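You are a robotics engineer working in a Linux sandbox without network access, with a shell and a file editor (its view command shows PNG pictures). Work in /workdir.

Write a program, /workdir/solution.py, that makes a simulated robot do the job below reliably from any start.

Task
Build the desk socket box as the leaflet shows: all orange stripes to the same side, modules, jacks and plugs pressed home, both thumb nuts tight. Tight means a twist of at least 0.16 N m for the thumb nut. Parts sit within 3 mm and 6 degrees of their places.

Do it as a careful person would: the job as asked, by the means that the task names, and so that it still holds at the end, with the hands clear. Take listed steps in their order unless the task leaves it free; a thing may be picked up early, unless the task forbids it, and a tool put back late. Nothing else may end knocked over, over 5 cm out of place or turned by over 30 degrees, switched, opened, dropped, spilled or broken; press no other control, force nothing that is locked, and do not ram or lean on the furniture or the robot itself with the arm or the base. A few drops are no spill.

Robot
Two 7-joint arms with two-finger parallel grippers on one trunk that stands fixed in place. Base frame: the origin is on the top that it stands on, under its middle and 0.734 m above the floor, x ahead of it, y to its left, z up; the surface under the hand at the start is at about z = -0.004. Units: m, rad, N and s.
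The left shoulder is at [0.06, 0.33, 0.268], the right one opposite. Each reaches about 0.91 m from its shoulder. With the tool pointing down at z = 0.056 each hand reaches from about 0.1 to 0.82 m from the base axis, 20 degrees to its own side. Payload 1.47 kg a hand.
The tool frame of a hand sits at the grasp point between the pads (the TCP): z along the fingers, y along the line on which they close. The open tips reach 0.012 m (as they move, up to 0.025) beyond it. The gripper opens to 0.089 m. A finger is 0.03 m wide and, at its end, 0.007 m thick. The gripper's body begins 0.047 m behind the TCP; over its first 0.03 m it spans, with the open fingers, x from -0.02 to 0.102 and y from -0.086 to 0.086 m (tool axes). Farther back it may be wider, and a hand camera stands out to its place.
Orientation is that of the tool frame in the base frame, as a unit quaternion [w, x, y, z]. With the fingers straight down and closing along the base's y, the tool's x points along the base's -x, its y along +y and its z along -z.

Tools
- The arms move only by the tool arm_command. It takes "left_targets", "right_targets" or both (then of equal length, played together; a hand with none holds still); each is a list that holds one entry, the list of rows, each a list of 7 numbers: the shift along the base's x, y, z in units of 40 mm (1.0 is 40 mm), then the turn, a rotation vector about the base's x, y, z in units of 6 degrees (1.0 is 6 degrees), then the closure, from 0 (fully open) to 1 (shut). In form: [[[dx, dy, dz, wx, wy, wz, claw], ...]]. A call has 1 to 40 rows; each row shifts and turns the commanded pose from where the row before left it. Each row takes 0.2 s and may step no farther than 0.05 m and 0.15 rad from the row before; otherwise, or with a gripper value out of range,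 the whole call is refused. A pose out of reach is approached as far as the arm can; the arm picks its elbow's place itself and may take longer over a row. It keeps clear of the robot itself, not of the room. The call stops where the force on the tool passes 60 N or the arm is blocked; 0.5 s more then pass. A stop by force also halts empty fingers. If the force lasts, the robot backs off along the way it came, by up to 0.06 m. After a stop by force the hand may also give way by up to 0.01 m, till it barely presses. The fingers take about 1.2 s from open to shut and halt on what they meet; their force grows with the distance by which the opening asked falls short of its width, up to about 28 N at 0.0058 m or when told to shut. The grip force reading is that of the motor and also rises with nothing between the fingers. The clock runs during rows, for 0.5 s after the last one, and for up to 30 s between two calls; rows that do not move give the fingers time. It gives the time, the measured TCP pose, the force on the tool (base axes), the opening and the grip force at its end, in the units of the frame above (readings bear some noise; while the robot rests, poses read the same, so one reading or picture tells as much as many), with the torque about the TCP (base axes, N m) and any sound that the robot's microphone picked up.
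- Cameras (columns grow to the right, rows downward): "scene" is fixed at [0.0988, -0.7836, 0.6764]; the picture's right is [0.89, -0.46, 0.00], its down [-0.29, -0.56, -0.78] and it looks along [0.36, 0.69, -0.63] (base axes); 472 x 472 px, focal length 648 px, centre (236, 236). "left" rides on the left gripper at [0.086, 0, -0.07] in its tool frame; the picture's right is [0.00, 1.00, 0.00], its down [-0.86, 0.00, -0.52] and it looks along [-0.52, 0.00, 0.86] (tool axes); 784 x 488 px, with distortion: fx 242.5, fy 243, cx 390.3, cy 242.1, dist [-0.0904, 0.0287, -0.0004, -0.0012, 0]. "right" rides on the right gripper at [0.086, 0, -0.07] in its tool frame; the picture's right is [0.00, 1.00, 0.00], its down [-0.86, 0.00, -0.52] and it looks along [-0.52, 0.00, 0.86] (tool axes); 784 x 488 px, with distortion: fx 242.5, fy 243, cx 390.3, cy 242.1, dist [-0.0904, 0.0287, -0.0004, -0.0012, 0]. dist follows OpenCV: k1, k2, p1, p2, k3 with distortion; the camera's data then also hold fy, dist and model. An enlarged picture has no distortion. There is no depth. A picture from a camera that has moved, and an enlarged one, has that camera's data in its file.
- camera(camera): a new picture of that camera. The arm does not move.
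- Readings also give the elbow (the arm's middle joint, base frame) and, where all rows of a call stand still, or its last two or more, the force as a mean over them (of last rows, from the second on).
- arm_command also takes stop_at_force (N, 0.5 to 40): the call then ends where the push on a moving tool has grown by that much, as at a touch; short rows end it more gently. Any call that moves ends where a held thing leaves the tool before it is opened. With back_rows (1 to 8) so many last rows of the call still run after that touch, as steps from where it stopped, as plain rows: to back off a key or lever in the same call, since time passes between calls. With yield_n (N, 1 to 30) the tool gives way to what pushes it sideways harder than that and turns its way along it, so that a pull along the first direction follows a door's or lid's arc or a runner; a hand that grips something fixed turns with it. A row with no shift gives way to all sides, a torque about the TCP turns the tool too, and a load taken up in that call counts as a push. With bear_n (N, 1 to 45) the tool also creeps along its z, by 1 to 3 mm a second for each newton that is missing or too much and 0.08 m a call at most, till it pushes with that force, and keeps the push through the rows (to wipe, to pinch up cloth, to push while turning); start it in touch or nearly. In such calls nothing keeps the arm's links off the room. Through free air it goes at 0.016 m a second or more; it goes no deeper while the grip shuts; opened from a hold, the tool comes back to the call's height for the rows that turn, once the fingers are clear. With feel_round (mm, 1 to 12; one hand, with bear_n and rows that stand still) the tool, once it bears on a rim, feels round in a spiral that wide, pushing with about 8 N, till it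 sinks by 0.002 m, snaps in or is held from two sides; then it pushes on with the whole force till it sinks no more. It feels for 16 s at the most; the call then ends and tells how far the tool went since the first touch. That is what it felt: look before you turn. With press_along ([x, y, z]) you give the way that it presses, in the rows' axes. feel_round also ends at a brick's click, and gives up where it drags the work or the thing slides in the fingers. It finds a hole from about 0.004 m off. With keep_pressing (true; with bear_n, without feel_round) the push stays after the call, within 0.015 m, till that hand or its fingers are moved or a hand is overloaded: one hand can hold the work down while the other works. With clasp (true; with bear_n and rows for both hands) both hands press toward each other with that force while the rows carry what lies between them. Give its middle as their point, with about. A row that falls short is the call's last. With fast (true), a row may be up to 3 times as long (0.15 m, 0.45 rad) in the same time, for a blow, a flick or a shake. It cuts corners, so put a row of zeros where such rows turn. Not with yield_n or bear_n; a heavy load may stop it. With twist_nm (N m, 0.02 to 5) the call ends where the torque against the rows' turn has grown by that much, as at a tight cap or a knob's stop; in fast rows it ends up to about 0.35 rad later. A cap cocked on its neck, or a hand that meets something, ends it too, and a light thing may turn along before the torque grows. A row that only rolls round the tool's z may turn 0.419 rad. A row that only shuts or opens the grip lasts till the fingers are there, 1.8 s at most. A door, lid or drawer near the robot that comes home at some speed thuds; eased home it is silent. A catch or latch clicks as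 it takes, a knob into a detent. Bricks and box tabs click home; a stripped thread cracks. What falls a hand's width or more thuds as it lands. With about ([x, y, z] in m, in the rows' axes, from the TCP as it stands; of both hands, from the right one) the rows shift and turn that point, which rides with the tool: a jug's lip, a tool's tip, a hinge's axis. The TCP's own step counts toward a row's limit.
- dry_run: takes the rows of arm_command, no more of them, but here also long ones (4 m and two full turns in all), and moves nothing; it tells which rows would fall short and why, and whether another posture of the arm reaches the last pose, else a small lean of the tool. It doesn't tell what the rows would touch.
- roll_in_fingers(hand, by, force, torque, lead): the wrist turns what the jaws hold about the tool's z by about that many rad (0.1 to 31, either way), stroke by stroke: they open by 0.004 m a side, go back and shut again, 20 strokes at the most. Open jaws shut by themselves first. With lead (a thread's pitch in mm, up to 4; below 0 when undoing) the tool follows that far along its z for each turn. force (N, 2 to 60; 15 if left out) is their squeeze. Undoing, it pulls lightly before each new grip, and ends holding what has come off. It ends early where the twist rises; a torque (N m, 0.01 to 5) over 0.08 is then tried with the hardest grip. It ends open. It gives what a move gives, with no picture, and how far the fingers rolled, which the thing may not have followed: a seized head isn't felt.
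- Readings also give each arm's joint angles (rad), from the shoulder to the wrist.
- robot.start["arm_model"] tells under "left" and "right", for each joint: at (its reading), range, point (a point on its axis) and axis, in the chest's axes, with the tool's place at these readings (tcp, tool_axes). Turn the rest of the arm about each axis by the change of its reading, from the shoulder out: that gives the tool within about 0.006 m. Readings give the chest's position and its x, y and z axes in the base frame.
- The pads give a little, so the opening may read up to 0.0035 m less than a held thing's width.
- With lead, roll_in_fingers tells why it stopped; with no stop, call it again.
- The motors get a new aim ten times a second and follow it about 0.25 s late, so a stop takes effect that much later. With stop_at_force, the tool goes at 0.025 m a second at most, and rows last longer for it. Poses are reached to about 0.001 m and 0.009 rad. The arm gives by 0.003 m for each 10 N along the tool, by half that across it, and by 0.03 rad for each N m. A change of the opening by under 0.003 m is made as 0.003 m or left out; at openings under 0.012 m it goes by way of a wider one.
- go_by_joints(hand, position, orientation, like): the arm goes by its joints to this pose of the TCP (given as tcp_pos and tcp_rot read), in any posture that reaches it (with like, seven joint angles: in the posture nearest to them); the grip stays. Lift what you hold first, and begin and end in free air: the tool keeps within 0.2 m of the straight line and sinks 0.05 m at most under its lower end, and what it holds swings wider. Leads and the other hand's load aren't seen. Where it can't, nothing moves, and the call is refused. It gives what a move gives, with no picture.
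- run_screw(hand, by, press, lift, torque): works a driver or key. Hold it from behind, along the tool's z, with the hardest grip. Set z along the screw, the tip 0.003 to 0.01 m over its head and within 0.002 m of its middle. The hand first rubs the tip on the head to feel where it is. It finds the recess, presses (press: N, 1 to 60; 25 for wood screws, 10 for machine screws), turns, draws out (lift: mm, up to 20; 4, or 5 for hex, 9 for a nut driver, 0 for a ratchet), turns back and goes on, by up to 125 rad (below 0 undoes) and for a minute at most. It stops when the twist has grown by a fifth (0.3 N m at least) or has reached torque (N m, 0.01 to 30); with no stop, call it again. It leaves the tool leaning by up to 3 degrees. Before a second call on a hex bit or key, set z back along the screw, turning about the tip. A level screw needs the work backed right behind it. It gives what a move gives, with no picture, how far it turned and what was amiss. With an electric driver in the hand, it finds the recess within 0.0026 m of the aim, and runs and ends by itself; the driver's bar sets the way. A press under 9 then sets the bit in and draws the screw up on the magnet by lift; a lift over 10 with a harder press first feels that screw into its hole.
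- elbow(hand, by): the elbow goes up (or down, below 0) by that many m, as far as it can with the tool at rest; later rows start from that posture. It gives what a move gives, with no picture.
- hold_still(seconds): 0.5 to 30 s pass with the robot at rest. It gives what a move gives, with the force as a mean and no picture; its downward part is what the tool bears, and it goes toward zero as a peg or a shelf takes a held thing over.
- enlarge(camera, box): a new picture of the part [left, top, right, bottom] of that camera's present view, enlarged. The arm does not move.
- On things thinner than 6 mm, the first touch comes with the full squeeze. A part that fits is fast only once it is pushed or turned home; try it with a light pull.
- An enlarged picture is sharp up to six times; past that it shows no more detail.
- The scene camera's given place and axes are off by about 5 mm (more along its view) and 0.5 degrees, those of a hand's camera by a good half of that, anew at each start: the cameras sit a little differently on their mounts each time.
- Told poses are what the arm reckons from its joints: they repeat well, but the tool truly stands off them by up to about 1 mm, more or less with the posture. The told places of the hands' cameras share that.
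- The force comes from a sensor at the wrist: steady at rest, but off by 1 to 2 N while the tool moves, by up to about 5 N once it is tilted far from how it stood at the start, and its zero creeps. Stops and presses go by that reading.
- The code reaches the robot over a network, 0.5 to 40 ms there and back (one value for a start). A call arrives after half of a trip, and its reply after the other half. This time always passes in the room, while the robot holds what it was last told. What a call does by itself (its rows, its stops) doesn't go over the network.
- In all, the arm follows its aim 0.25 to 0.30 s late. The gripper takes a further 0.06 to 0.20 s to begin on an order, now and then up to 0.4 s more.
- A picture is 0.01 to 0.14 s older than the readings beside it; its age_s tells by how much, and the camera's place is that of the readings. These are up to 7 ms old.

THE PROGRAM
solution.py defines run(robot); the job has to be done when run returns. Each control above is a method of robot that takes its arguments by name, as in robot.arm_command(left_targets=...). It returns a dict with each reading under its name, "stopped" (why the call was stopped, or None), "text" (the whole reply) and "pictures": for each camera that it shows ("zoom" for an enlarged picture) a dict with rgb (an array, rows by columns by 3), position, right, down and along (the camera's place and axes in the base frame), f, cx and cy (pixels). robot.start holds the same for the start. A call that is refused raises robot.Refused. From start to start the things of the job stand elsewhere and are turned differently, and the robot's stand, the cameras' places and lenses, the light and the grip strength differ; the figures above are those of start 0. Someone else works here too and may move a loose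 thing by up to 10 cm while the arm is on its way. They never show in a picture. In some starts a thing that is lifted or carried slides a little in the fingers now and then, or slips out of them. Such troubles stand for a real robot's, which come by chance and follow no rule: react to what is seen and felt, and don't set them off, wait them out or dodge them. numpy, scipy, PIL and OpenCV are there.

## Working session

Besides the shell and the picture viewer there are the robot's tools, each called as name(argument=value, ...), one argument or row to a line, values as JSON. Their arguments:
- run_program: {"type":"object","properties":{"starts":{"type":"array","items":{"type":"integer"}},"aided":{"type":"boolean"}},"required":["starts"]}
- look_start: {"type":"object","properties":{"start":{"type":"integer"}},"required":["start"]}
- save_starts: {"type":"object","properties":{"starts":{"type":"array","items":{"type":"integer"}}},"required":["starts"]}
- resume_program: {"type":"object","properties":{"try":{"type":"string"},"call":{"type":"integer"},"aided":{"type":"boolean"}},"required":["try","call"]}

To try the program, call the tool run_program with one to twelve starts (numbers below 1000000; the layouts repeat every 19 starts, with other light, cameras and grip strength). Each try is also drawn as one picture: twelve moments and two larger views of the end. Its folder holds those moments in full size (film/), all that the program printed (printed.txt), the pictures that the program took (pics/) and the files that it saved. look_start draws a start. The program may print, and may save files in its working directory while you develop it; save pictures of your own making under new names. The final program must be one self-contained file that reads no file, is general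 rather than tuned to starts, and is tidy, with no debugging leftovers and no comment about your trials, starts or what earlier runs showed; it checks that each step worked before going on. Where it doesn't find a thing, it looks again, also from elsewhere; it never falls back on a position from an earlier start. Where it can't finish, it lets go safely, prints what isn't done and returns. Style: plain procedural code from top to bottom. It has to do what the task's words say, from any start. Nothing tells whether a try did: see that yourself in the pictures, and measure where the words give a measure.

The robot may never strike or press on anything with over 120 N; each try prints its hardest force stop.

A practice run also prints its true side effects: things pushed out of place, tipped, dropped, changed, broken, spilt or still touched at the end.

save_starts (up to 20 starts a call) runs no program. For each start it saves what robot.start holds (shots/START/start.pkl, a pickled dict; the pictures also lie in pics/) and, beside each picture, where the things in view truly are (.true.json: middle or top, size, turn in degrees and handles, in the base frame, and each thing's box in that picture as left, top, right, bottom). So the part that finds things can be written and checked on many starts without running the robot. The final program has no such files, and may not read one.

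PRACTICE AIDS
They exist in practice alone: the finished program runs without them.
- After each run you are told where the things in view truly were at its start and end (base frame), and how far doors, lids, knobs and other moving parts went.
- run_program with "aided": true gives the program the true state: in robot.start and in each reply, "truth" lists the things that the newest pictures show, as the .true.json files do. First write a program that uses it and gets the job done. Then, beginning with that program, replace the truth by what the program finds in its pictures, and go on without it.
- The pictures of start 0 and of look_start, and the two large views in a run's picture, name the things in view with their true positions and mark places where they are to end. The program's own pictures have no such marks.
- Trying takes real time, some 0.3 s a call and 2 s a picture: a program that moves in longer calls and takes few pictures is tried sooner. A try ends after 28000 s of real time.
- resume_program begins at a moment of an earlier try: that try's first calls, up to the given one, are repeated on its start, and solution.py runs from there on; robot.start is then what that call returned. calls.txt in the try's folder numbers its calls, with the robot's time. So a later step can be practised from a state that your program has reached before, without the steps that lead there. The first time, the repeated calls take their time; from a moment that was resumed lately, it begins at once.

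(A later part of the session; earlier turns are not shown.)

```bash
cd /workdir && sed -n '/^def measure_housing/,$p' src/60_find.py; sed -n '/^def new_cell/,$p' src/55_look.py; for r in 031 034 037; do for d in runs/${r}_*; do awk '/ gripped /{if(g)print g, s; g=$0; s=""} /slipped out/{s="SLIP"} END{print g,s}' $d/log.txt; done; done | sed -E 's/.* gripped (.*) [0-9.]+ of ([0-9]+)[0-9.]* off.* (SLIP)?$/\1 \2 \3/; s/^(.* )?(jack|module) /\2 /' | sort | uniq -c
```

```text
def measure_housing(cell):
    """Fixes the housing's pose, and with it the desk's height, once two pictures of all of it agree."""
    housing, before = cell.housing, None
    span, sigma = (8 * MM, 8 * MM, 3 * MM, 0, 0, 2 * DEG), (0.02, 0.02, 0.01, 0.003, 0.003, 0.1)
    for _ in range(4):
        arm = go_and_look(cell, apply(housing.pose, Z * 0.04), 0.3)
        view = view_of(cell, arm, apply(housing.pose, hull_points(housing.shape) * (1.3, 1, 1)))
        screen_off(cell, view, housing)
        shape = assembly(cell)
        t, share = max((fit_pose(view, shape, housing.pose @ pose(place=X * 0.012 * i), span, sigma) for i in range(-10, 11)), key=lambda fit: fit[1])
        log("housing", t[:3, 3] / MM, turn_between(np.eye(4), t) / DEG, share)  # dev
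        if share > 0.6 and before is not None and off_by(t, before) < 4 * MM:
            move_housing(cell, line(t, before, 3)[1])
            cell.desk, housing.rating = housing.pose[2, 3], 1.0
            return take_in(cell, view)
        if share > 0.5:
            before = t
            move_housing(cell, t)
    lose(housing)
    raise Setback("the housing isn't where it seemed to be")


def new_cell(robot):
    start = robot.start
    cell = Record(robot=robot, arms=[new_arm(start, hand) for hand in ("left", "right")], desk=-0.004, heard="", reserved=[],
                  dice=np.random.default_rng(0), housing=new_thing("housing", 0.3 * MM),
                  leaflet=new_thing("leaflet", 9 * MM), stand=new_thing("stand", 2 * MM))
    cell.parts = [new_thing(name, 2.5 * MM) for step in STEPS for name, _ in step]
    cell.things = [cell.housing, cell.leaflet, cell.stand, *cell.parts]
    note(cell, start)
    for arm in cell.arms:
        arm.lens = start["pictures"][arm.hand]
        arm.camera = arm.told_camera = inverse(arm.tool) @ camera_pose(arm.lens)
    return cell


def strain(slack, gap):
    """What it costs to come near a joint's limit or an obstacle; without end beyond them."""
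    cost = 3 * np.clip(1 - slack / 0.45, 0, None) ** 2 + 3 * np.clip(1 - gap / (8 * MM), 0, None) ** 2
    return np.where((slack > 0.06) & (gap > 0), cost, np.inf)


def misgiving(arm, tools):
    """What it costs to try poses like those at which the arm has failed."""
    apart = [np.linalg.norm(tools[:, :2, 3] - t[:2, 3], axis=1) / 0.06 + np.linalg.norm(tools[:, :3, :3] - t[:3, :3], axis=(1, 2)) / 0.4
             for t in arm.failed]
    return sum(4 * np.exp(-distance ** 2) for distance in apart)


def effort(arm, q):
    return 0.15 * np.abs(q - arm.q).max(-1)


def vantages(cell, middle, distance, arms):
    """Arms and tool poses for a look at a point from above, the best first."""
    yaws, slants = np.arange(0, 360, 20) * DEG, np.array([(0, 13), (0, 30), (-25, 25), (-40, 30)]) * DEG
    axes = np.array([turn(Z * yaw) @ DOWN @ turn(Y * lean) for yaw in yaws for lean, _ in slants])
    lean, off = np.tile(slants, (len(yaws), 1)).T
    eyes = middle - distance * (np.cos(off)[:, None] * axes[:, :, 2] - np.sin(off)[:, None] * axes[:, :, 0])
    found = []
    for arm in arms:
        boxes = obstacles(cell) + parked_solids(other_of(cell, arm))
        tools = np.array([pose(r, eye - r @ arm.camera[:3, 3]) for r, eye in zip(axes, eyes)])
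        q, slack = joints_for(arm, tools)
        gap = np.minimum(hand_gaps(tools, arm.width, boxes, 0.05), arm_gaps(arm, q, boxes)) - 0.03
        cost = strain(slack, gap) + effort(arm, q) + misgiving(arm, tools) + off - lean
        found += [(c, arm, tool) for c, tool in zip(cost, tools) if np.isfinite(c)]
    return [(arm, tool) for _, arm, tool in sorted(found, key=lambda f: f[0])]


def park(cell, arm):
    """Takes an arm out of the other's way."""
    spots = parking_spots(arm)
    if np.linalg.norm(arm.tool[:3, 3] - spots[0, :3, 3]) > 0.02:
        q, slack = joints_for(arm, spots)
        travel(cell, arm, spots[np.argmin(strain(slack, 1) + effort(arm, q))])


def reach(cell, arm, target, opening=None):
    park(cell, other_of(cell, arm))
    travel(cell, arm, target, opening)


def go_and_look(cell, middle, distance):
    """Takes a camera over a point, by chance in one of the better ways, and gives its arm."""
    choices = vantages(cell, middle, distance, [arm for arm in cell.arms if not arm.held])[:6]
    for i in np.argsort(np.arange(len(choices)) + 6 * cell.dice.random(len(choices)))[:3]:
        try:
            reach(cell, *choices[i])
            return choices[i][0]
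        except Setback as setback:
            log(setback)  # dev
            continue
    raise Setback("found no place to look from")
      6 adaptor 30 
     41 adaptor 40 
      4 adaptor 40 SLIP
     55 charger 36 
     15 end cap 33 
      7 end cap 35 
     76 end cap 65 
      1 end cap 65 SLIP
     37 jack 17 
    246 jack 19 
      3 jack 19 SLIP
     45 jack 24 
    239 module 45 
      1 module 45 SLIP
     29 stick light 10 
     86 thumb nut 24 
      4 thumb nut 24 SLIP
```

```bash
cd /workdir && wc -l src/* && cat src/85_nuts.py
```

```text
    16 src/00_head.py
    63 src/10_geometry.py
   125 src/20_build.py
   130 src/25_parts.py
   191 src/30_fit.py
    67 src/40_arm.py
   147 src/45_clear.py
   182 src/50_motion.py
   129 src/55_look.py
   414 src/60_find.py
   171 src/70_plan.py
   269 src/80_handle.py
    91 src/85_nuts.py
   126 src/87_room.py
   142 src/90_job.py
  2263 total
# ---------------------------------------------------------------- the thumb nuts

NUT_GRIP = 4.5 * MM  # how far down a nut the finger tips take it
NUT_OPENING = 0.031
TWIST = 0.28  # N m, with a reserve over the 0.16 asked for
LEAD = 1 * MM
START_TURN = 60 * DEG


def turning_pose(cell, seat, yaw, shift, height):
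    """The tool on a nut at this height over its seat, shifted along the fingers' width."""
    level_of_tool = seat[:3, 3] + Z * (max(height, 0.5 * MM) + SHAPES["thumb nut"]["hi"][2] - NUT_GRIP + tip_of(0.024))
    return cell.housing.pose @ pose(turn(Z * yaw) @ DOWN, level_of_tool) @ pose(place=X * shift)


def longest_stroke(cell, nut, seat):
    """The arm, the shift and the yaws of the longest clockwise stroke in which the hand keeps off everything."""
    yaws, found = -np.arange(0, 360, 5) * DEG, []
    for shift in (0, -9 * MM, 9 * MM):
        tools = np.array([turning_pose(cell, seat, yaw, shift, 0) for yaw in yaws])
        grasps = Record(poses=tools, widths=np.full(len(yaws), 0.024), groups=np.arange(len(yaws)))
        for arm, costs in zip(cell.arms, hold_costs(cell, nut, pose()[None], grasps, NUT_OPENING - 0.024, 1 * MM)[0]):
            for first, yaw in enumerate(yaws):
                free = np.roll(costs, -first)[:49]
                steps = (np.logical_and.accumulate(free < 3).sum() - 1) // 6 * 6
                found += [(steps - free[:steps + 1].mean() - 200 * abs(shift), arm, shift, yaw + yaws[:steps + 1])] * bool(steps > 0)
    if not found:
        raise Setback("there is no room to turn the nut")
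    return max(found, key=lambda stroke: stroke[0])[1:]


def nut_height(cell, arm, nut, seat):
    """Sees how high the nut stands on its stud."""
    view = look_at_seat(cell, arm, seat, nut)
    home = cell.housing.pose @ seat
    guesses = [home @ pose(turn(Z * yaw * DEG), Z * height * MM) for yaw in (0, 10, 20) for height in (1, 5)]
    t, share = max((fit_pose(view, nut.shape, guess, (1 * MM, 1 * MM, 3 * MM, 0, 0, 6 * DEG), (0.2 * MM, 0.2 * MM, 0.01, 0, 0, 0.3)) for guess in guesses), key=lambda fit: fit[1])
    log("nut seen", share, (inverse(home) @ t)[:3, 3] / MM, turn_between(home, t)[2] / DEG % 30)  # dev
    if share < 0.45:
        lose(nut)
        raise Setback("the nut isn't on its stud")
    nut.pose = t
    return t[2, 3] - home[2, 3]


def start_nut(cell, arm, seat):
    """Sets the held nut on its stud and turns it under a light push; tells whether it then stands a pull."""
    unloaded = arm.force
    glide(cell, arm, *[over_seat(cell, arm, seat, height) for height in (10 * MM, 2 * MM)], stride=1.3 * MM, stop_at_force=5)
    log("nut touch", (inverse(cell.housing.pose @ seat) @ arm.tool @ arm.in_hand)[:3, 3] / MM, arm.force - unloaded)  # dev
    if not 4.3 * MM < height_over(cell, arm, seat) < 10 * MM:
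        view_of(cell, arm, around(arm.held.shape, arm.tool @ arm.in_hand, 20 * MM))  # dev
        return False
    axis = (arm.tool @ arm.in_hand)[:3, 3]
    glide(cell, arm, *[nudged(arm.tool, np.r_[0, 0, -3 * MM, 0, 0, -angle], axis) for angle in np.linspace(0, START_TURN, 8)], stride=1.6 * MM)
    nudge(cell, arm, Z * 6 * MM, 1.6 * MM)
    pull = unloaded[2] - arm.force[2]
    log("nut pull", pull, (inverse(cell.housing.pose @ seat) @ arm.tool @ arm.in_hand)[:3, 3] / MM)  # dev
    nudge(cell, arm, -Z * 3 * MM, 1.6 * MM)
    return pull > 2


def tighten(cell, nut):
    """Screws a started nut down stroke by stroke, till it has twice stood up to the full twist."""
    seat = nut.seat
    arm, shift, yaws = longest_stroke(cell, nut, seat)
    log("strokes", arm.hand, shift, yaws[[0, -1]] / DEG)  # dev
    reach(cell, arm, turning_pose(cell, seat, yaws[0], shift, 0.02), NUT_OPENING)
    height, stands, unseen = 0.0, 0, np.inf
    for _ in range(int(10 * 2 * np.pi / np.ptp(yaws))):
        if unseen > 6 or stands:
            height, unseen = nut_height(cell, arm, nut, seat), 0.0
        if stands == 2:
            break
        poses = [turning_pose(cell, seat, yaw, shift, height - LEAD * (yaws[0] - yaw) / (2 * np.pi)) for yaw in np.arange(yaws[0], yaws[-1] - DEG, -7.5 * DEG)]
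        if off_by(arm.tool, poses[0]) > 1.5 * MM:
            glide(cell, arm, poses[0], stride=4 * MM, stop_at_force=6)
        set_opening(cell, arm, 0)
        stopped = glide(cell, arm, *poses[1:], twist_nm=TWIST)["stopped"]
        done = int(np.argmin([off_by(arm.tool, t) for t in poses]))
        log("stroke", done * 7.5, bool(stopped), height / MM, arm.force, arm.moment[2], arm.width / MM, DEV["reply"][arm.hand + "_grip_force"], (arm.tool[:3, 3] - poses[done][:3, 3]) / MM)  # dev
        stands = (stands * (done < 5) + 1) * bool(stopped)
        height, unseen = height - LEAD * done / 48, unseen + done * 7.5 * DEG
        set_opening(cell, arm, NUT_OPENING)
        back = [turning_pose(cell, seat, yaw, shift, height) for yaw in np.linspace(yaws[0] - done * 7.5 * DEG, yaws[0], done // 3 + 2)[1:]]
        command(cell, arm, rows_through(arm.tool, back, arm.opening, 0.045, 0.44), fast=True)
    log("tightened", stands, height / MM)  # dev
    rise(cell, arm, 0.03)
    nut.home = stands == 2 and height < 1.2 * MM
    if not nut.home:
        raise Setback("the nut isn't tight")
```

```bash
cd /workdir && cat src/80_handle.py src/90_job.py
```

```text
# ---------------------------------------------------------------- picking up and putting down

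def around(shape, t, margin):
    return apply(t, corners(shape["lo"] - margin, shape["hi"] + margin))


def descend(cell, arm, target, force, slowly=6 * MM):
    """Moves the tool over the target and down to it, the last bit slowly, or till it touches something."""
    over = shifted(target, Z * max(arm.tool[2, 3] - target[2, 3] - 2 * MM, 0))
    near = shifted(target, Z * min(slowly, over[2, 3] - target[2, 3]))
    rows = rows_through(arm.tool, [over, near], arm.opening, 5 * MM) + rows_through(near, [target], arm.opening, 1.5 * MM)
    return command(cell, arm, rows, stop_at_force=force)


def rise(cell, arm, height):
    return glide(cell, arm, shifted(arm.tool, Z * min(height, 6 * MM)), shifted(arm.tool, Z * height), stride=0.015)


def nearest_alike(part, t, wanted):
    """Pose t, or one in which the part looks the same, nearest to the wanted pose."""
    return min(alike(part, t), key=lambda other: off_by(other, wanted))


def closest_fit(cell, view, part):
    """The pose of a part in a close picture; it may lie on another face than it seemed, or lean on something."""
    t = rated_fit(view, part.shape, settled(cell, part.shape, part.pose), (3 * MM, 3 * MM, 1 * MM, 0, 0, 5 * DEG))[1]
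    rating, _, t = best_turned(view, [part.name], t, 0.5)
    if rating < 0.78:
        better, tumbled = best_tumbled(cell, view, part.name, t, 0.5)
        if better * odds(part.name, tumbled) > rating * odds(part.name, t) + 0.05:
            rating, t = better, tumbled
    better, leaning = rated_fit(view, part.shape, t, (3 * MM, 3 * MM, 3 * MM, 8 * DEG, 8 * DEG, 5 * DEG), 0.5)
    return leaning if better > rating + 0.2 and bottom_of(part.shape, leaning) > cell.desk - 3 * MM else t


def of_like_paint(view, part, t):
    """Those of a part's name and its family's whose paints agree with the picture about best."""
    names = [part.name] + [name for family in (MODULES, JACKS) if part.name in family for name in family if name != part.name]
    agreed = [max(in_sight(view, SHAPES[name], spun(part.shape, t, quarters))[1] for quarters in range(4)) for name in names]
    return [name for name, agreement in zip(names, agreed) if agreement > max(agreed) - 0.13]


def inspect(cell, arm, part):
    """Looks closely at a part on the desk and at its surroundings; it has to be there, and be what it seemed."""
    middle = centre_of(part)
    take_in(cell, view_of(cell, arm, middle + corners((-0.07, -0.07, 0), (0.07, 0.07, 0))))
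    if part.pose is None or np.linalg.norm(centre_of(part) - middle) > 0.02:
        raise Setback("the %s isn't where it was" % part.name)
    view = view_of(cell, arm, around(part.shape, part.pose, 8 * MM))
    judge_paints(cell, view, part)
    t = closest_fit(cell, view, part)
    rating, name, t = best_turned(view, of_like_paint(view, part, t), t, 0.5)
    log("inspect", part.name, "->", name, rating, rating, rating, (t[:3, 3] - part.pose[:3, 3]) / MM, turn_between(part.pose, t) / DEG)  # dev
    if name != part.name or rating < 0.8 * SURE:
        lose(part)
        for other in cell.parts:
            if other.name == name and not other.seated and rating > SURE:
                other.pose, other.rating = t, rating
        raise Setback("the %s isn't what it seemed" % part.name)
    part.pose, part.rating = t, rating


def look_at_load(cell, arm, least=0.4):
    """Finds how the held part sits in the fingers; it counts as having slid only where that fits the picture much better."""
    part, middle = arm.held, apply(arm.in_hand, arm.held.shape["middle"])
    view = view_of(cell, arm, around(part.shape, arm.tool @ arm.in_hand, 8 * MM))
    view["camera"] = arm.camera
    set_screens(view, [(np.eye(4), box) for box in hand_screens(arm.width)])
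    span = np.array([4 * MM, 0.8 * MM, 4 * MM, 1.5 * DEG, 6 * DEG, 1.5 * DEG])
    t, share = fit_pose(view, part.shape, arm.in_hand, 0.3 * span, (0.15 * MM, 0.1 * MM, 0.15 * MM, 0.2 * DEG, 0.2 * DEG, 0.1 * DEG))
    shifts = [(0, 0), (0, 7), (-6, 3), (6, 3)] + [(0, -7), (0, 14), (0, 21), (-7, 11), (7, 11)] * (share < 0.5)
    slides = [np.array([x * MM, 0, z * MM, 0, angle * DEG, 0]) for x, z in shifts for angle in (-11, 0, 11)]
    slid, better = max((fit_pose(view, part.shape, nudged(arm.in_hand, slide, middle), span, 0.4 * span) for slide in slides),
                       key=lambda fit: fit[1] - 3 * off_by(fit[0], t))
    log("load", part.name, share, (apply(t, part.shape["middle"]) - middle) / MM, turn_between(arm.in_hand, t) / DEG, "or", better, (apply(slid, part.shape["middle"]) - middle) / MM, turn_between(arm.in_hand, slid)[1] / DEG)  # dev
    if better > share + 0.15 + 3 * off_by(slid, t):
        log("SLID")  # dev
        t, share = slid, better
    if share < least:
        raise Setback("can't see how the %s sits in the fingers" % part.name)
    arm.in_hand = nearest_alike(part, t, arm.in_hand)


def pick(cell, part, move):
    """Takes a part from the desk by the planned grasp."""
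    arm, tool = move.arm, move.start @ move.grasp
    lowest = heights(tool[None], np.array([move.width]))[0]
    reach(cell, arm, shifted(tool, Z * (max(top_of(part.shape, part.pose) + 0.012, cell.desk + 0.048) - lowest)), move.width + SPARE)
    inspect(cell, arm, part)
    start = nearest_alike(part, part.pose, move.start)
    tool = start @ move.grasp
    if off_by(start, move.start) > 0.035 or hand_gaps(tool[None], move.width + SPARE, obstacles(cell, part))[0] < -1 * MM:
        raise Setback("the %s needs another grasp" % part.name)
    arrived(arm, descend(cell, arm, tool, 6), tool, 3.5 * MM)
    set_opening(cell, arm, 0)
    log("gripped", part.name, arm.width / MM, "of", move.width / MM, "off", (arm.tool[:3, 3] - tool[:3, 3]) / MM, turn_between(tool, arm.tool) / DEG, arm.force, DEV["reply"][arm.hand + "_grip_force"])  # dev
    if not -4.5 * MM < arm.width - move.width < 1.5 * MM:
        lose(part)
        raise Setback("the fingers missed the %s" % part.name)
    arm.held, arm.in_hand, arm.grip_width = part, inverse(arm.tool) @ start, arm.width
    arm.in_hand = nudged(arm.in_hand, np.r_[0, -apply(arm.in_hand, move.grasp[:3, 3])[1], 0, np.cross(arm.in_hand[:3, :3] @ move.grasp[:3, 1], Y)], np.zeros(3))
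    lose(part)
    if rise(cell, arm, 0.05)["stopped"]:
        raise Setback("the %s didn't come up" % part.name)
    look_at_load(cell, arm)


def let_go(cell, arm, spare):
    """Opens the fingers by a little and draws them up off the part, which stays as it is."""
    part = arm.held
    part.pose, part.rating, arm.held = arm.tool @ arm.in_hand, SURE, None
    set_opening(cell, arm, min(arm.width + 1.5 * MM + spare, WIDEST))
    rise(cell, arm, max(top_of(part.shape, part.pose) + 0.012 - heights(arm.tool[None], np.array([arm.width]))[0], 0.012))


def put_down(cell, arm, spot):
    """Sets the held part down on the desk in this pose."""
    part = arm.held
    reach(cell, arm, shifted(spot, Z * 0.05) @ inverse(arm.in_hand))
    look_at_load(cell, arm, least=0)
    take_in(cell, view_of(cell, arm, apply(spot, part.shape["middle"]) + corners((-0.06, -0.06, 0), (0.06, 0.06, 0))))
    tool, boxes = spot @ inverse(arm.in_hand), solids(cell)
    if min(hand_gaps(tool[None], arm.width + SPARE, boxes)[0], load_gaps(tool[None], part.shape, arm.in_hand, boxes)[0]) < -1 * MM:
        raise Setback("there is no room to put the %s down" % part.name)
    for force in (3, 5):
        if arm.tool[2, 3] > tool[2, 3] + 3 * MM:
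            descend(cell, arm, shifted(tool, -Z * 3 * MM), force, 7 * MM)
    log("put down", part.name, (arm.tool[2, 3] - tool[2, 3]) / MM, arm.force)  # dev
    if arm.tool[2, 3] > tool[2, 3] + 0.021:
        raise Setback("something lies where the %s was to be put down" % part.name)
    let_go(cell, arm, SPARE)
    part.pose = shifted(part.pose, Z * (cell.desk - bottom_of(part.shape, part.pose)))


# ---------------------------------------------------------------- seating and pressing

FIRMEST = 47  # N, more than any push fit takes


def look_at_seat(cell, arm, seat, *ignore):
    """Fixes the housing's pose from a close picture of what is round a seat."""
    housing, middle = cell.housing, seat[:3, 3] * (1, 1, 0) + Z * 0.05
    at_end = abs(middle[0]) > 0.15
    view = view_of(cell, arm, apply(housing.pose, middle + corners((-0.04, -0.036, -0.05 * at_end), (0.04, 0.036, 0))))
    screen_off(cell, view, housing)
    shape, guess = dict(assembly(cell, *ignore), middle=middle, spacing=2.5 * MM), shifted(housing.pose, Z * (cell.desk - housing.pose[2, 3]))
    span, sigma = (5 * MM, 5 * MM, 0.7 * MM, 0, 0, 1.5 * DEG), (4 * MM, 4 * MM, 0.4 * MM, 0, 0, 1 * DEG)
    t, share = fit_pose(view, shape, guess, span, sigma)
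    for step in SPREAD[1:25] * (0.012, 0.012, 0, 0, 0, 3 * DEG) if share < 0.7 else []:
        other, better = fit_pose(view, shape, nudged(guess, step, apply(guess, middle)), span, sigma)
        if better > share + 0.03:
            t, share = other, better
    log("seat seen", share, (apply(t, middle) - apply(guess, middle)) / MM, turn_between(housing.pose, t)[2] / DEG)  # dev
    if share < 0.4:
        raise Setback("the housing isn't where it was")
    move_housing(cell, t)
    return view


def over_seat(cell, arm, seat, height):
    """The pose of the tool that holds its part this high over the seat."""
    return shifted(cell.housing.pose @ seat, Z * height) @ inverse(arm.in_hand)


def height_over(cell, arm, seat):
    return (arm.tool @ arm.in_hand)[2, 3] - (cell.housing.pose @ seat)[2, 3]


def line_up(cell, arm, seat):
    """Brings the held part just over where it enters, checking both by sight."""
    entry = arm.held.kind.entry
    reach(cell, arm, over_seat(cell, arm, seat, entry + 0.014))
    for _ in range(3):
        look_at_load(cell, arm)
        look_at_seat(cell, arm, seat)
        if off_by(arm.tool, over_seat(cell, arm, seat, entry + 0.014)) < 3.5 * MM:
            break
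        travel(cell, arm, over_seat(cell, arm, seat, entry + 0.014))
    room = hand_gaps(over_seat(cell, arm, seat, arm.held.kind.proud)[None], arm.width + 3 * MM, obstacles(cell))[0]
    if room < -1.5 * MM:
        raise Setback("the %s sits badly in the fingers" % arm.held.name)
    glide(cell, arm, *[over_seat(cell, arm, seat, entry + height) for height in (9 * MM, 3.5 * MM)], stride=2 * MM, stop_at_force=8)


def insert(cell, arm, seat):
    """Lowers the held part into its seat, feeling for the hole where it meets a rim; tells whether it may be let go."""
    kind, unloaded = arm.held.kind, arm.force
    log("lined up", (inverse(cell.housing.pose @ seat) @ arm.tool @ arm.in_hand)[:3, 3] / MM, turn_between(cell.housing.pose @ seat, arm.tool @ arm.in_hand) / DEG, "lean", np.arccos(-arm.tool[2, 2]) / DEG)  # dev
    stages = [(0, kind.entry + 1.5 * MM), (0, kind.entry - 4 * MM), (0, kind.proud)]
    if arm.held.name == "end cap":  # drawn outward against its stud, it gets past the housing's edge
        stages[2:2] = [(2 * MM, kind.entry - 6 * MM), (2 * MM, kind.entry - 13 * MM)]
    glide(cell, arm, *[over_seat(cell, arm, seat @ pose(place=X * out), height) for out, height in stages], stride=1.6 * MM, stop_at_force=12)
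    log("inserted", (inverse(cell.housing.pose @ seat) @ arm.tool @ arm.in_hand)[:3, 3] / MM, arm.force)  # dev
    for force in (14, 20, 26):
        height = height_over(cell, arm, seat)
        if height < kind.guided:
            break
        if force > 14 and height > 0.78 * kind.entry:
            stay(cell, arm, 3, bear_n=10, feel_round=3, press_along=[0, 0, -1])
            log("felt", (inverse(cell.housing.pose @ seat) @ arm.tool @ arm.in_hand)[:3, 3] / MM, arm.force)  # dev
        else:
            nudge(cell, arm, Z * (kind.proud - height - 0.4 * MM * (force - 10)), 1.6 * MM, stop_at_force=force)
            log("pushed", (inverse(cell.housing.pose @ seat) @ arm.tool @ arm.in_hand)[:3, 3] / MM, arm.force)  # dev
    if height_over(cell, arm, seat) > kind.guided:
        return False
    if arm.held.name == "stick light":  # it is too slim to stand under a finger tip
        push_till_snap(cell, arm, unloaded)
    return True


def press_poses(part):
    """Poses of the tool whose finger tips stand on a point of a part's top; on the switch they stand either side of the rocker."""
    width, yaws = (0.028, (90, 270)) if part.name == "switch module" else (0.0, range(0, 360, 30))
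    stances = [(0, 0), (0, -6), (0, 6)] + [(lean, -12.5 * np.sign(lean)) for lean in (-40, -30, -20, -10, 10, 20, 30)]
    found = [(pose(turn(Z * yaw * DEG) @ DOWN @ turn(Y * lean * DEG), Z * 3.5 * MM) @ pose(place=(-x * MM, 0, 3.5 * MM - tip_of(width))),
              width, 0.01 * x ** 2 + 0.5 * (yaw % 90 > 0)) for yaw in yaws for lean, x in stances]
    poses, widths, flaws = map(np.array, zip(*found))
    return Record(poses=poses, widths=widths, flaws=flaws, groups=np.arange(len(poses)))


def plan_press(cell, part, tops):
    """The arm, the tool's pose and the opening that best press on a part's top, which may go on through some more poses."""
    presses = press_poses(part)
    costs = hold_costs(cell, part, tops, presses, 0, 2 * MM).max(0) + presses.flaws + part.setbacks * cell.dice.random(len(presses.poses))
    costs += [[3 * off_by(arm.tool, tops[0] @ t) for t in presses.poses] for arm in cell.arms]
    side, best = np.unravel_index(np.argmin(costs), costs.shape)
    if np.isinf(costs[side, best]):
        raise Setback("found no way to press the %s" % part.name)
    return cell.arms[side], tops[0] @ presses.poses[best], presses.widths[best]


def push_till_snap(cell, arm, unloaded):
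    """Pushes down, harder and harder till a snap is heard or the force is spent, and eases off.
    The arm gives outward under the load, so it is steered back all the while."""
    start, pushed, snaps = arm.tool[:3, 3], np.zeros(3), cell.heard.count("snap")
    inward = unit((arm.shoulder - start) * (1, 1, 0))
    for _ in range(12):
        force = arm.force - unloaded
        if force[2] > FIRMEST or cell.heard.count("snap") > snaps or arm.tool[2, 3] < start[2] - 0.018:
            break
        step = (start - arm.tool[:3, 3] + force * 0.5 * MM) * (1, 1, 0) + (0.2 * inward - Z) * 4.5 * MM
        if arm.opening:  # loaded fingers are left as they stand
            arm.opening = arm.width
        pushed = (pushed + step) * (not nudge(cell, arm, step, 1.3 * MM)["stopped"])
        log("pressed", (arm.tool[:3, 3] - start) / MM, arm.force - unloaded, arm.width / MM, pushed / MM, pushed @ inward / MM)  # dev
    nudge(cell, arm, Z * 4 * MM * (not arm.held) + Z * (arm.tool[2, 3] - start[2]) - pushed, 6 * MM)


def press(cell, part):
    """Presses a part home with the finger tips, and then feels that it has stayed down."""
    top = part.shape["boxes"][part.kind.grip, 1, 2] if part.name in MODULES else part.shape["hi"][2]
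    arm, tool, opening = plan_press(cell, part, shifted(cell.housing.pose @ part.seat, Z * top)[None])
    reach(cell, arm, shifted(tool, Z * (part.kind.entry + 4 * MM)), opening)
    unloaded = arm.force
    for pushes in range(4):
        descend(cell, arm, shifted(tool, -Z * 6 * MM), 4, 0.016)
        proud = arm.tool[2, 3] - tool[2, 3]
        log("press touch", (arm.tool[:3, 3] - tool[:3, 3]) / MM, arm.force - unloaded)  # dev
        part.home = -3 * MM < proud < 2.2 * MM if "snap" in cell.heard else pushes > 1 and abs(proud) < 1 * MM
        if part.home or proud < -3 * MM or pushes == 3:
            break
        push_till_snap(cell, arm, unloaded)
    rise(cell, arm, 0.02)
    if proud < -3 * MM:
        lose(part)
    if not part.home:
        raise Setback("the %s isn't home" % part.name)


# ---------------------------------------------------------------- the job

PATIENCE = 10  # how many setbacks one part may have


def get_bearings(cell):
    """Sees to it that the cameras are calibrated and that the housing's pose is sure; then looks for all the rest."""
    for arm in cell.arms:
        if arm.camera is arm.told_camera:
            park(cell, arm)
            calibrate(cell, arm)
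    if cell.leaflet.pose is None:
        find_leaflet(cell)
    if cell.housing.rating < 1:
        search(cell, [cell.housing], 12)
        if cell.housing.pose is None:
            raise Setback("can't find the housing")
        measure_housing(cell)
        search(cell, cell.things, 10)
        log("FOUND", [(t.name, round(float(t.rating), 2)) for t in cell.things])  # dev
        save_state(cell, "survey")  # dev


def free_hands(cell):
    """Draws the hands up out of whatever they were at, and puts down what they hold."""
    for arm in cell.arms:
        if arm.tool[2, 3] < cell.desk + 0.14:
            if not arm.held and arm.width > arm.opening + 2 * MM:
                set_opening(cell, arm, min(arm.width + 8 * MM, WIDEST))
            if "out of reach" in rise(cell, arm, 0.06)["text"]:
                nudge(cell, arm, 0.08 * unit((0.45, 0.2 * arm.side, 0.3) - arm.tool[:3, 3]), 0.01, stop_at_force=10)
    for arm in cell.arms:
        if arm.held:
            put_down(cell, arm, spot_for_load(cell, arm))


def fetch(cell, part, seat):
    """Gets a part into a hand that can seat it, taking it anew where that is needed; gives the arm and the seat, suitably turned."""
    seats = alike(part, seat)
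    for _ in range(6):
        try:
            move = plan_move(cell, part, cell.housing.pose @ seats)
        except Setback:
            make_room(cell, part, cell.housing.pose @ seats)
            raise
        pick(cell, part, move)
        if move.seat is not None:
            return move.arm, seats[move.seat]
        put_down(cell, move.arm, move.goal)
    raise Setback("can't get a good hold on the %s" % part.name)


def place(cell, part, seat):
    """Brings a part from the desk into its seat, far enough to stay there."""
    arm, part.seat = fetch(cell, part, seat)
    for _ in range(3):
        line_up(cell, arm, part.seat)
        cell.heard = ""
        if (start_nut if part.name == "thumb nut" else insert)(cell, arm, part.seat):
            part.seated = True
            return let_go(cell, arm, 6 * MM)
        rise(cell, arm, part.kind.entry + 0.014 - height_over(cell, arm, part.seat))
    raise Setback("the %s didn't go in" % part.name)


def fit(cell, part, seat):
    """Does all that is still needed to get a part home in its seat."""
    free_hands(cell)
    get_bearings(cell)
    while cramped(cell, cell.housing.pose[None])[0] > 0.012 * (part.setbacks < 3) and cell.housing.setbacks < PATIENCE:
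        cell.housing.setbacks += 1
        slide_housing(cell)
        get_bearings(cell)
    log("=====", part.name)  # dev
    clear_seat(cell, part, seat)
    search(cell, [part], 6)
    if part.pose is None:
        raise Setback("can't find the %s" % part.name)
    if not part.seated:
        place(cell, part, seat)
        save_state(cell, "placed " + part.name)  # dev
    if part.name == "thumb nut":
        tighten(cell, part)
    elif part.name == "end cap":
        part.home = True
    else:
        press(cell, part)
    move_housing(cell, cell.housing.pose)


def part_for(cell, name, seat):
    """The part that sits in a seat already, or else the nearest loose one of that name."""
    def distance(part):
        if part.seated:
            return -1 if np.allclose(part.seat[:3, 3], seat[:3, 3]) else np.inf
        if part.pose is None or cell.housing.pose is None:
            return 9 + part.setbacks
        return np.linalg.norm(part.pose[:3, 3] - (cell.housing.pose @ seat)[:3, 3]) + 0.3 * part.setbacks
    return min((part for part in cell.parts if part.name == name), key=distance)


def do_step(cell, step):
    """Fits the parts of one of the leaflet's steps; one that gives trouble waits for the others. Tells whether all are home."""
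    while True:
        todo = [(part_for(cell, name, seat), seat) for name, seat in step]
        part, seat = min(todo, key=lambda job: (job[0].home, not job[0].seated, job[0].setbacks // 3))
        if part.home or part.setbacks >= PATIENCE:
            return part.home
        try:
            fit(cell, part, seat)
            for arm in cell.arms:
                arm.failed.clear()
            save_state(cell, "done " + part.name)  # dev
        except (Setback, cell.robot.Refused) as setback:
            log("SETBACK", setback)  # dev
            part.setbacks += 1
            if part.seat is not None:
                cell.housing.rating = min(cell.housing.rating, SURE)
            save_state(cell, "setback " + part.name)  # dev


def withdraw(cell):
    """Lets go of everything and takes the hands clear of the work."""
    for _ in range(5):
        try:
            free_hands(cell)
            for arm in cell.arms:
                park(cell, arm)
            return
        except (Setback, cell.robot.Refused) as setback:
            print("While withdrawing:", setback)


def run(robot):
    cell = new_cell(robot)
    for step in STEPS:
        if not do_step(cell, step):
            break
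    dev_end(cell)  # dev
    withdraw(cell)
    undone = [part.name for part in cell.parts if not part.home]
    print("Not done: " + ", ".join(undone) if undone else "The socket box is built.")
```

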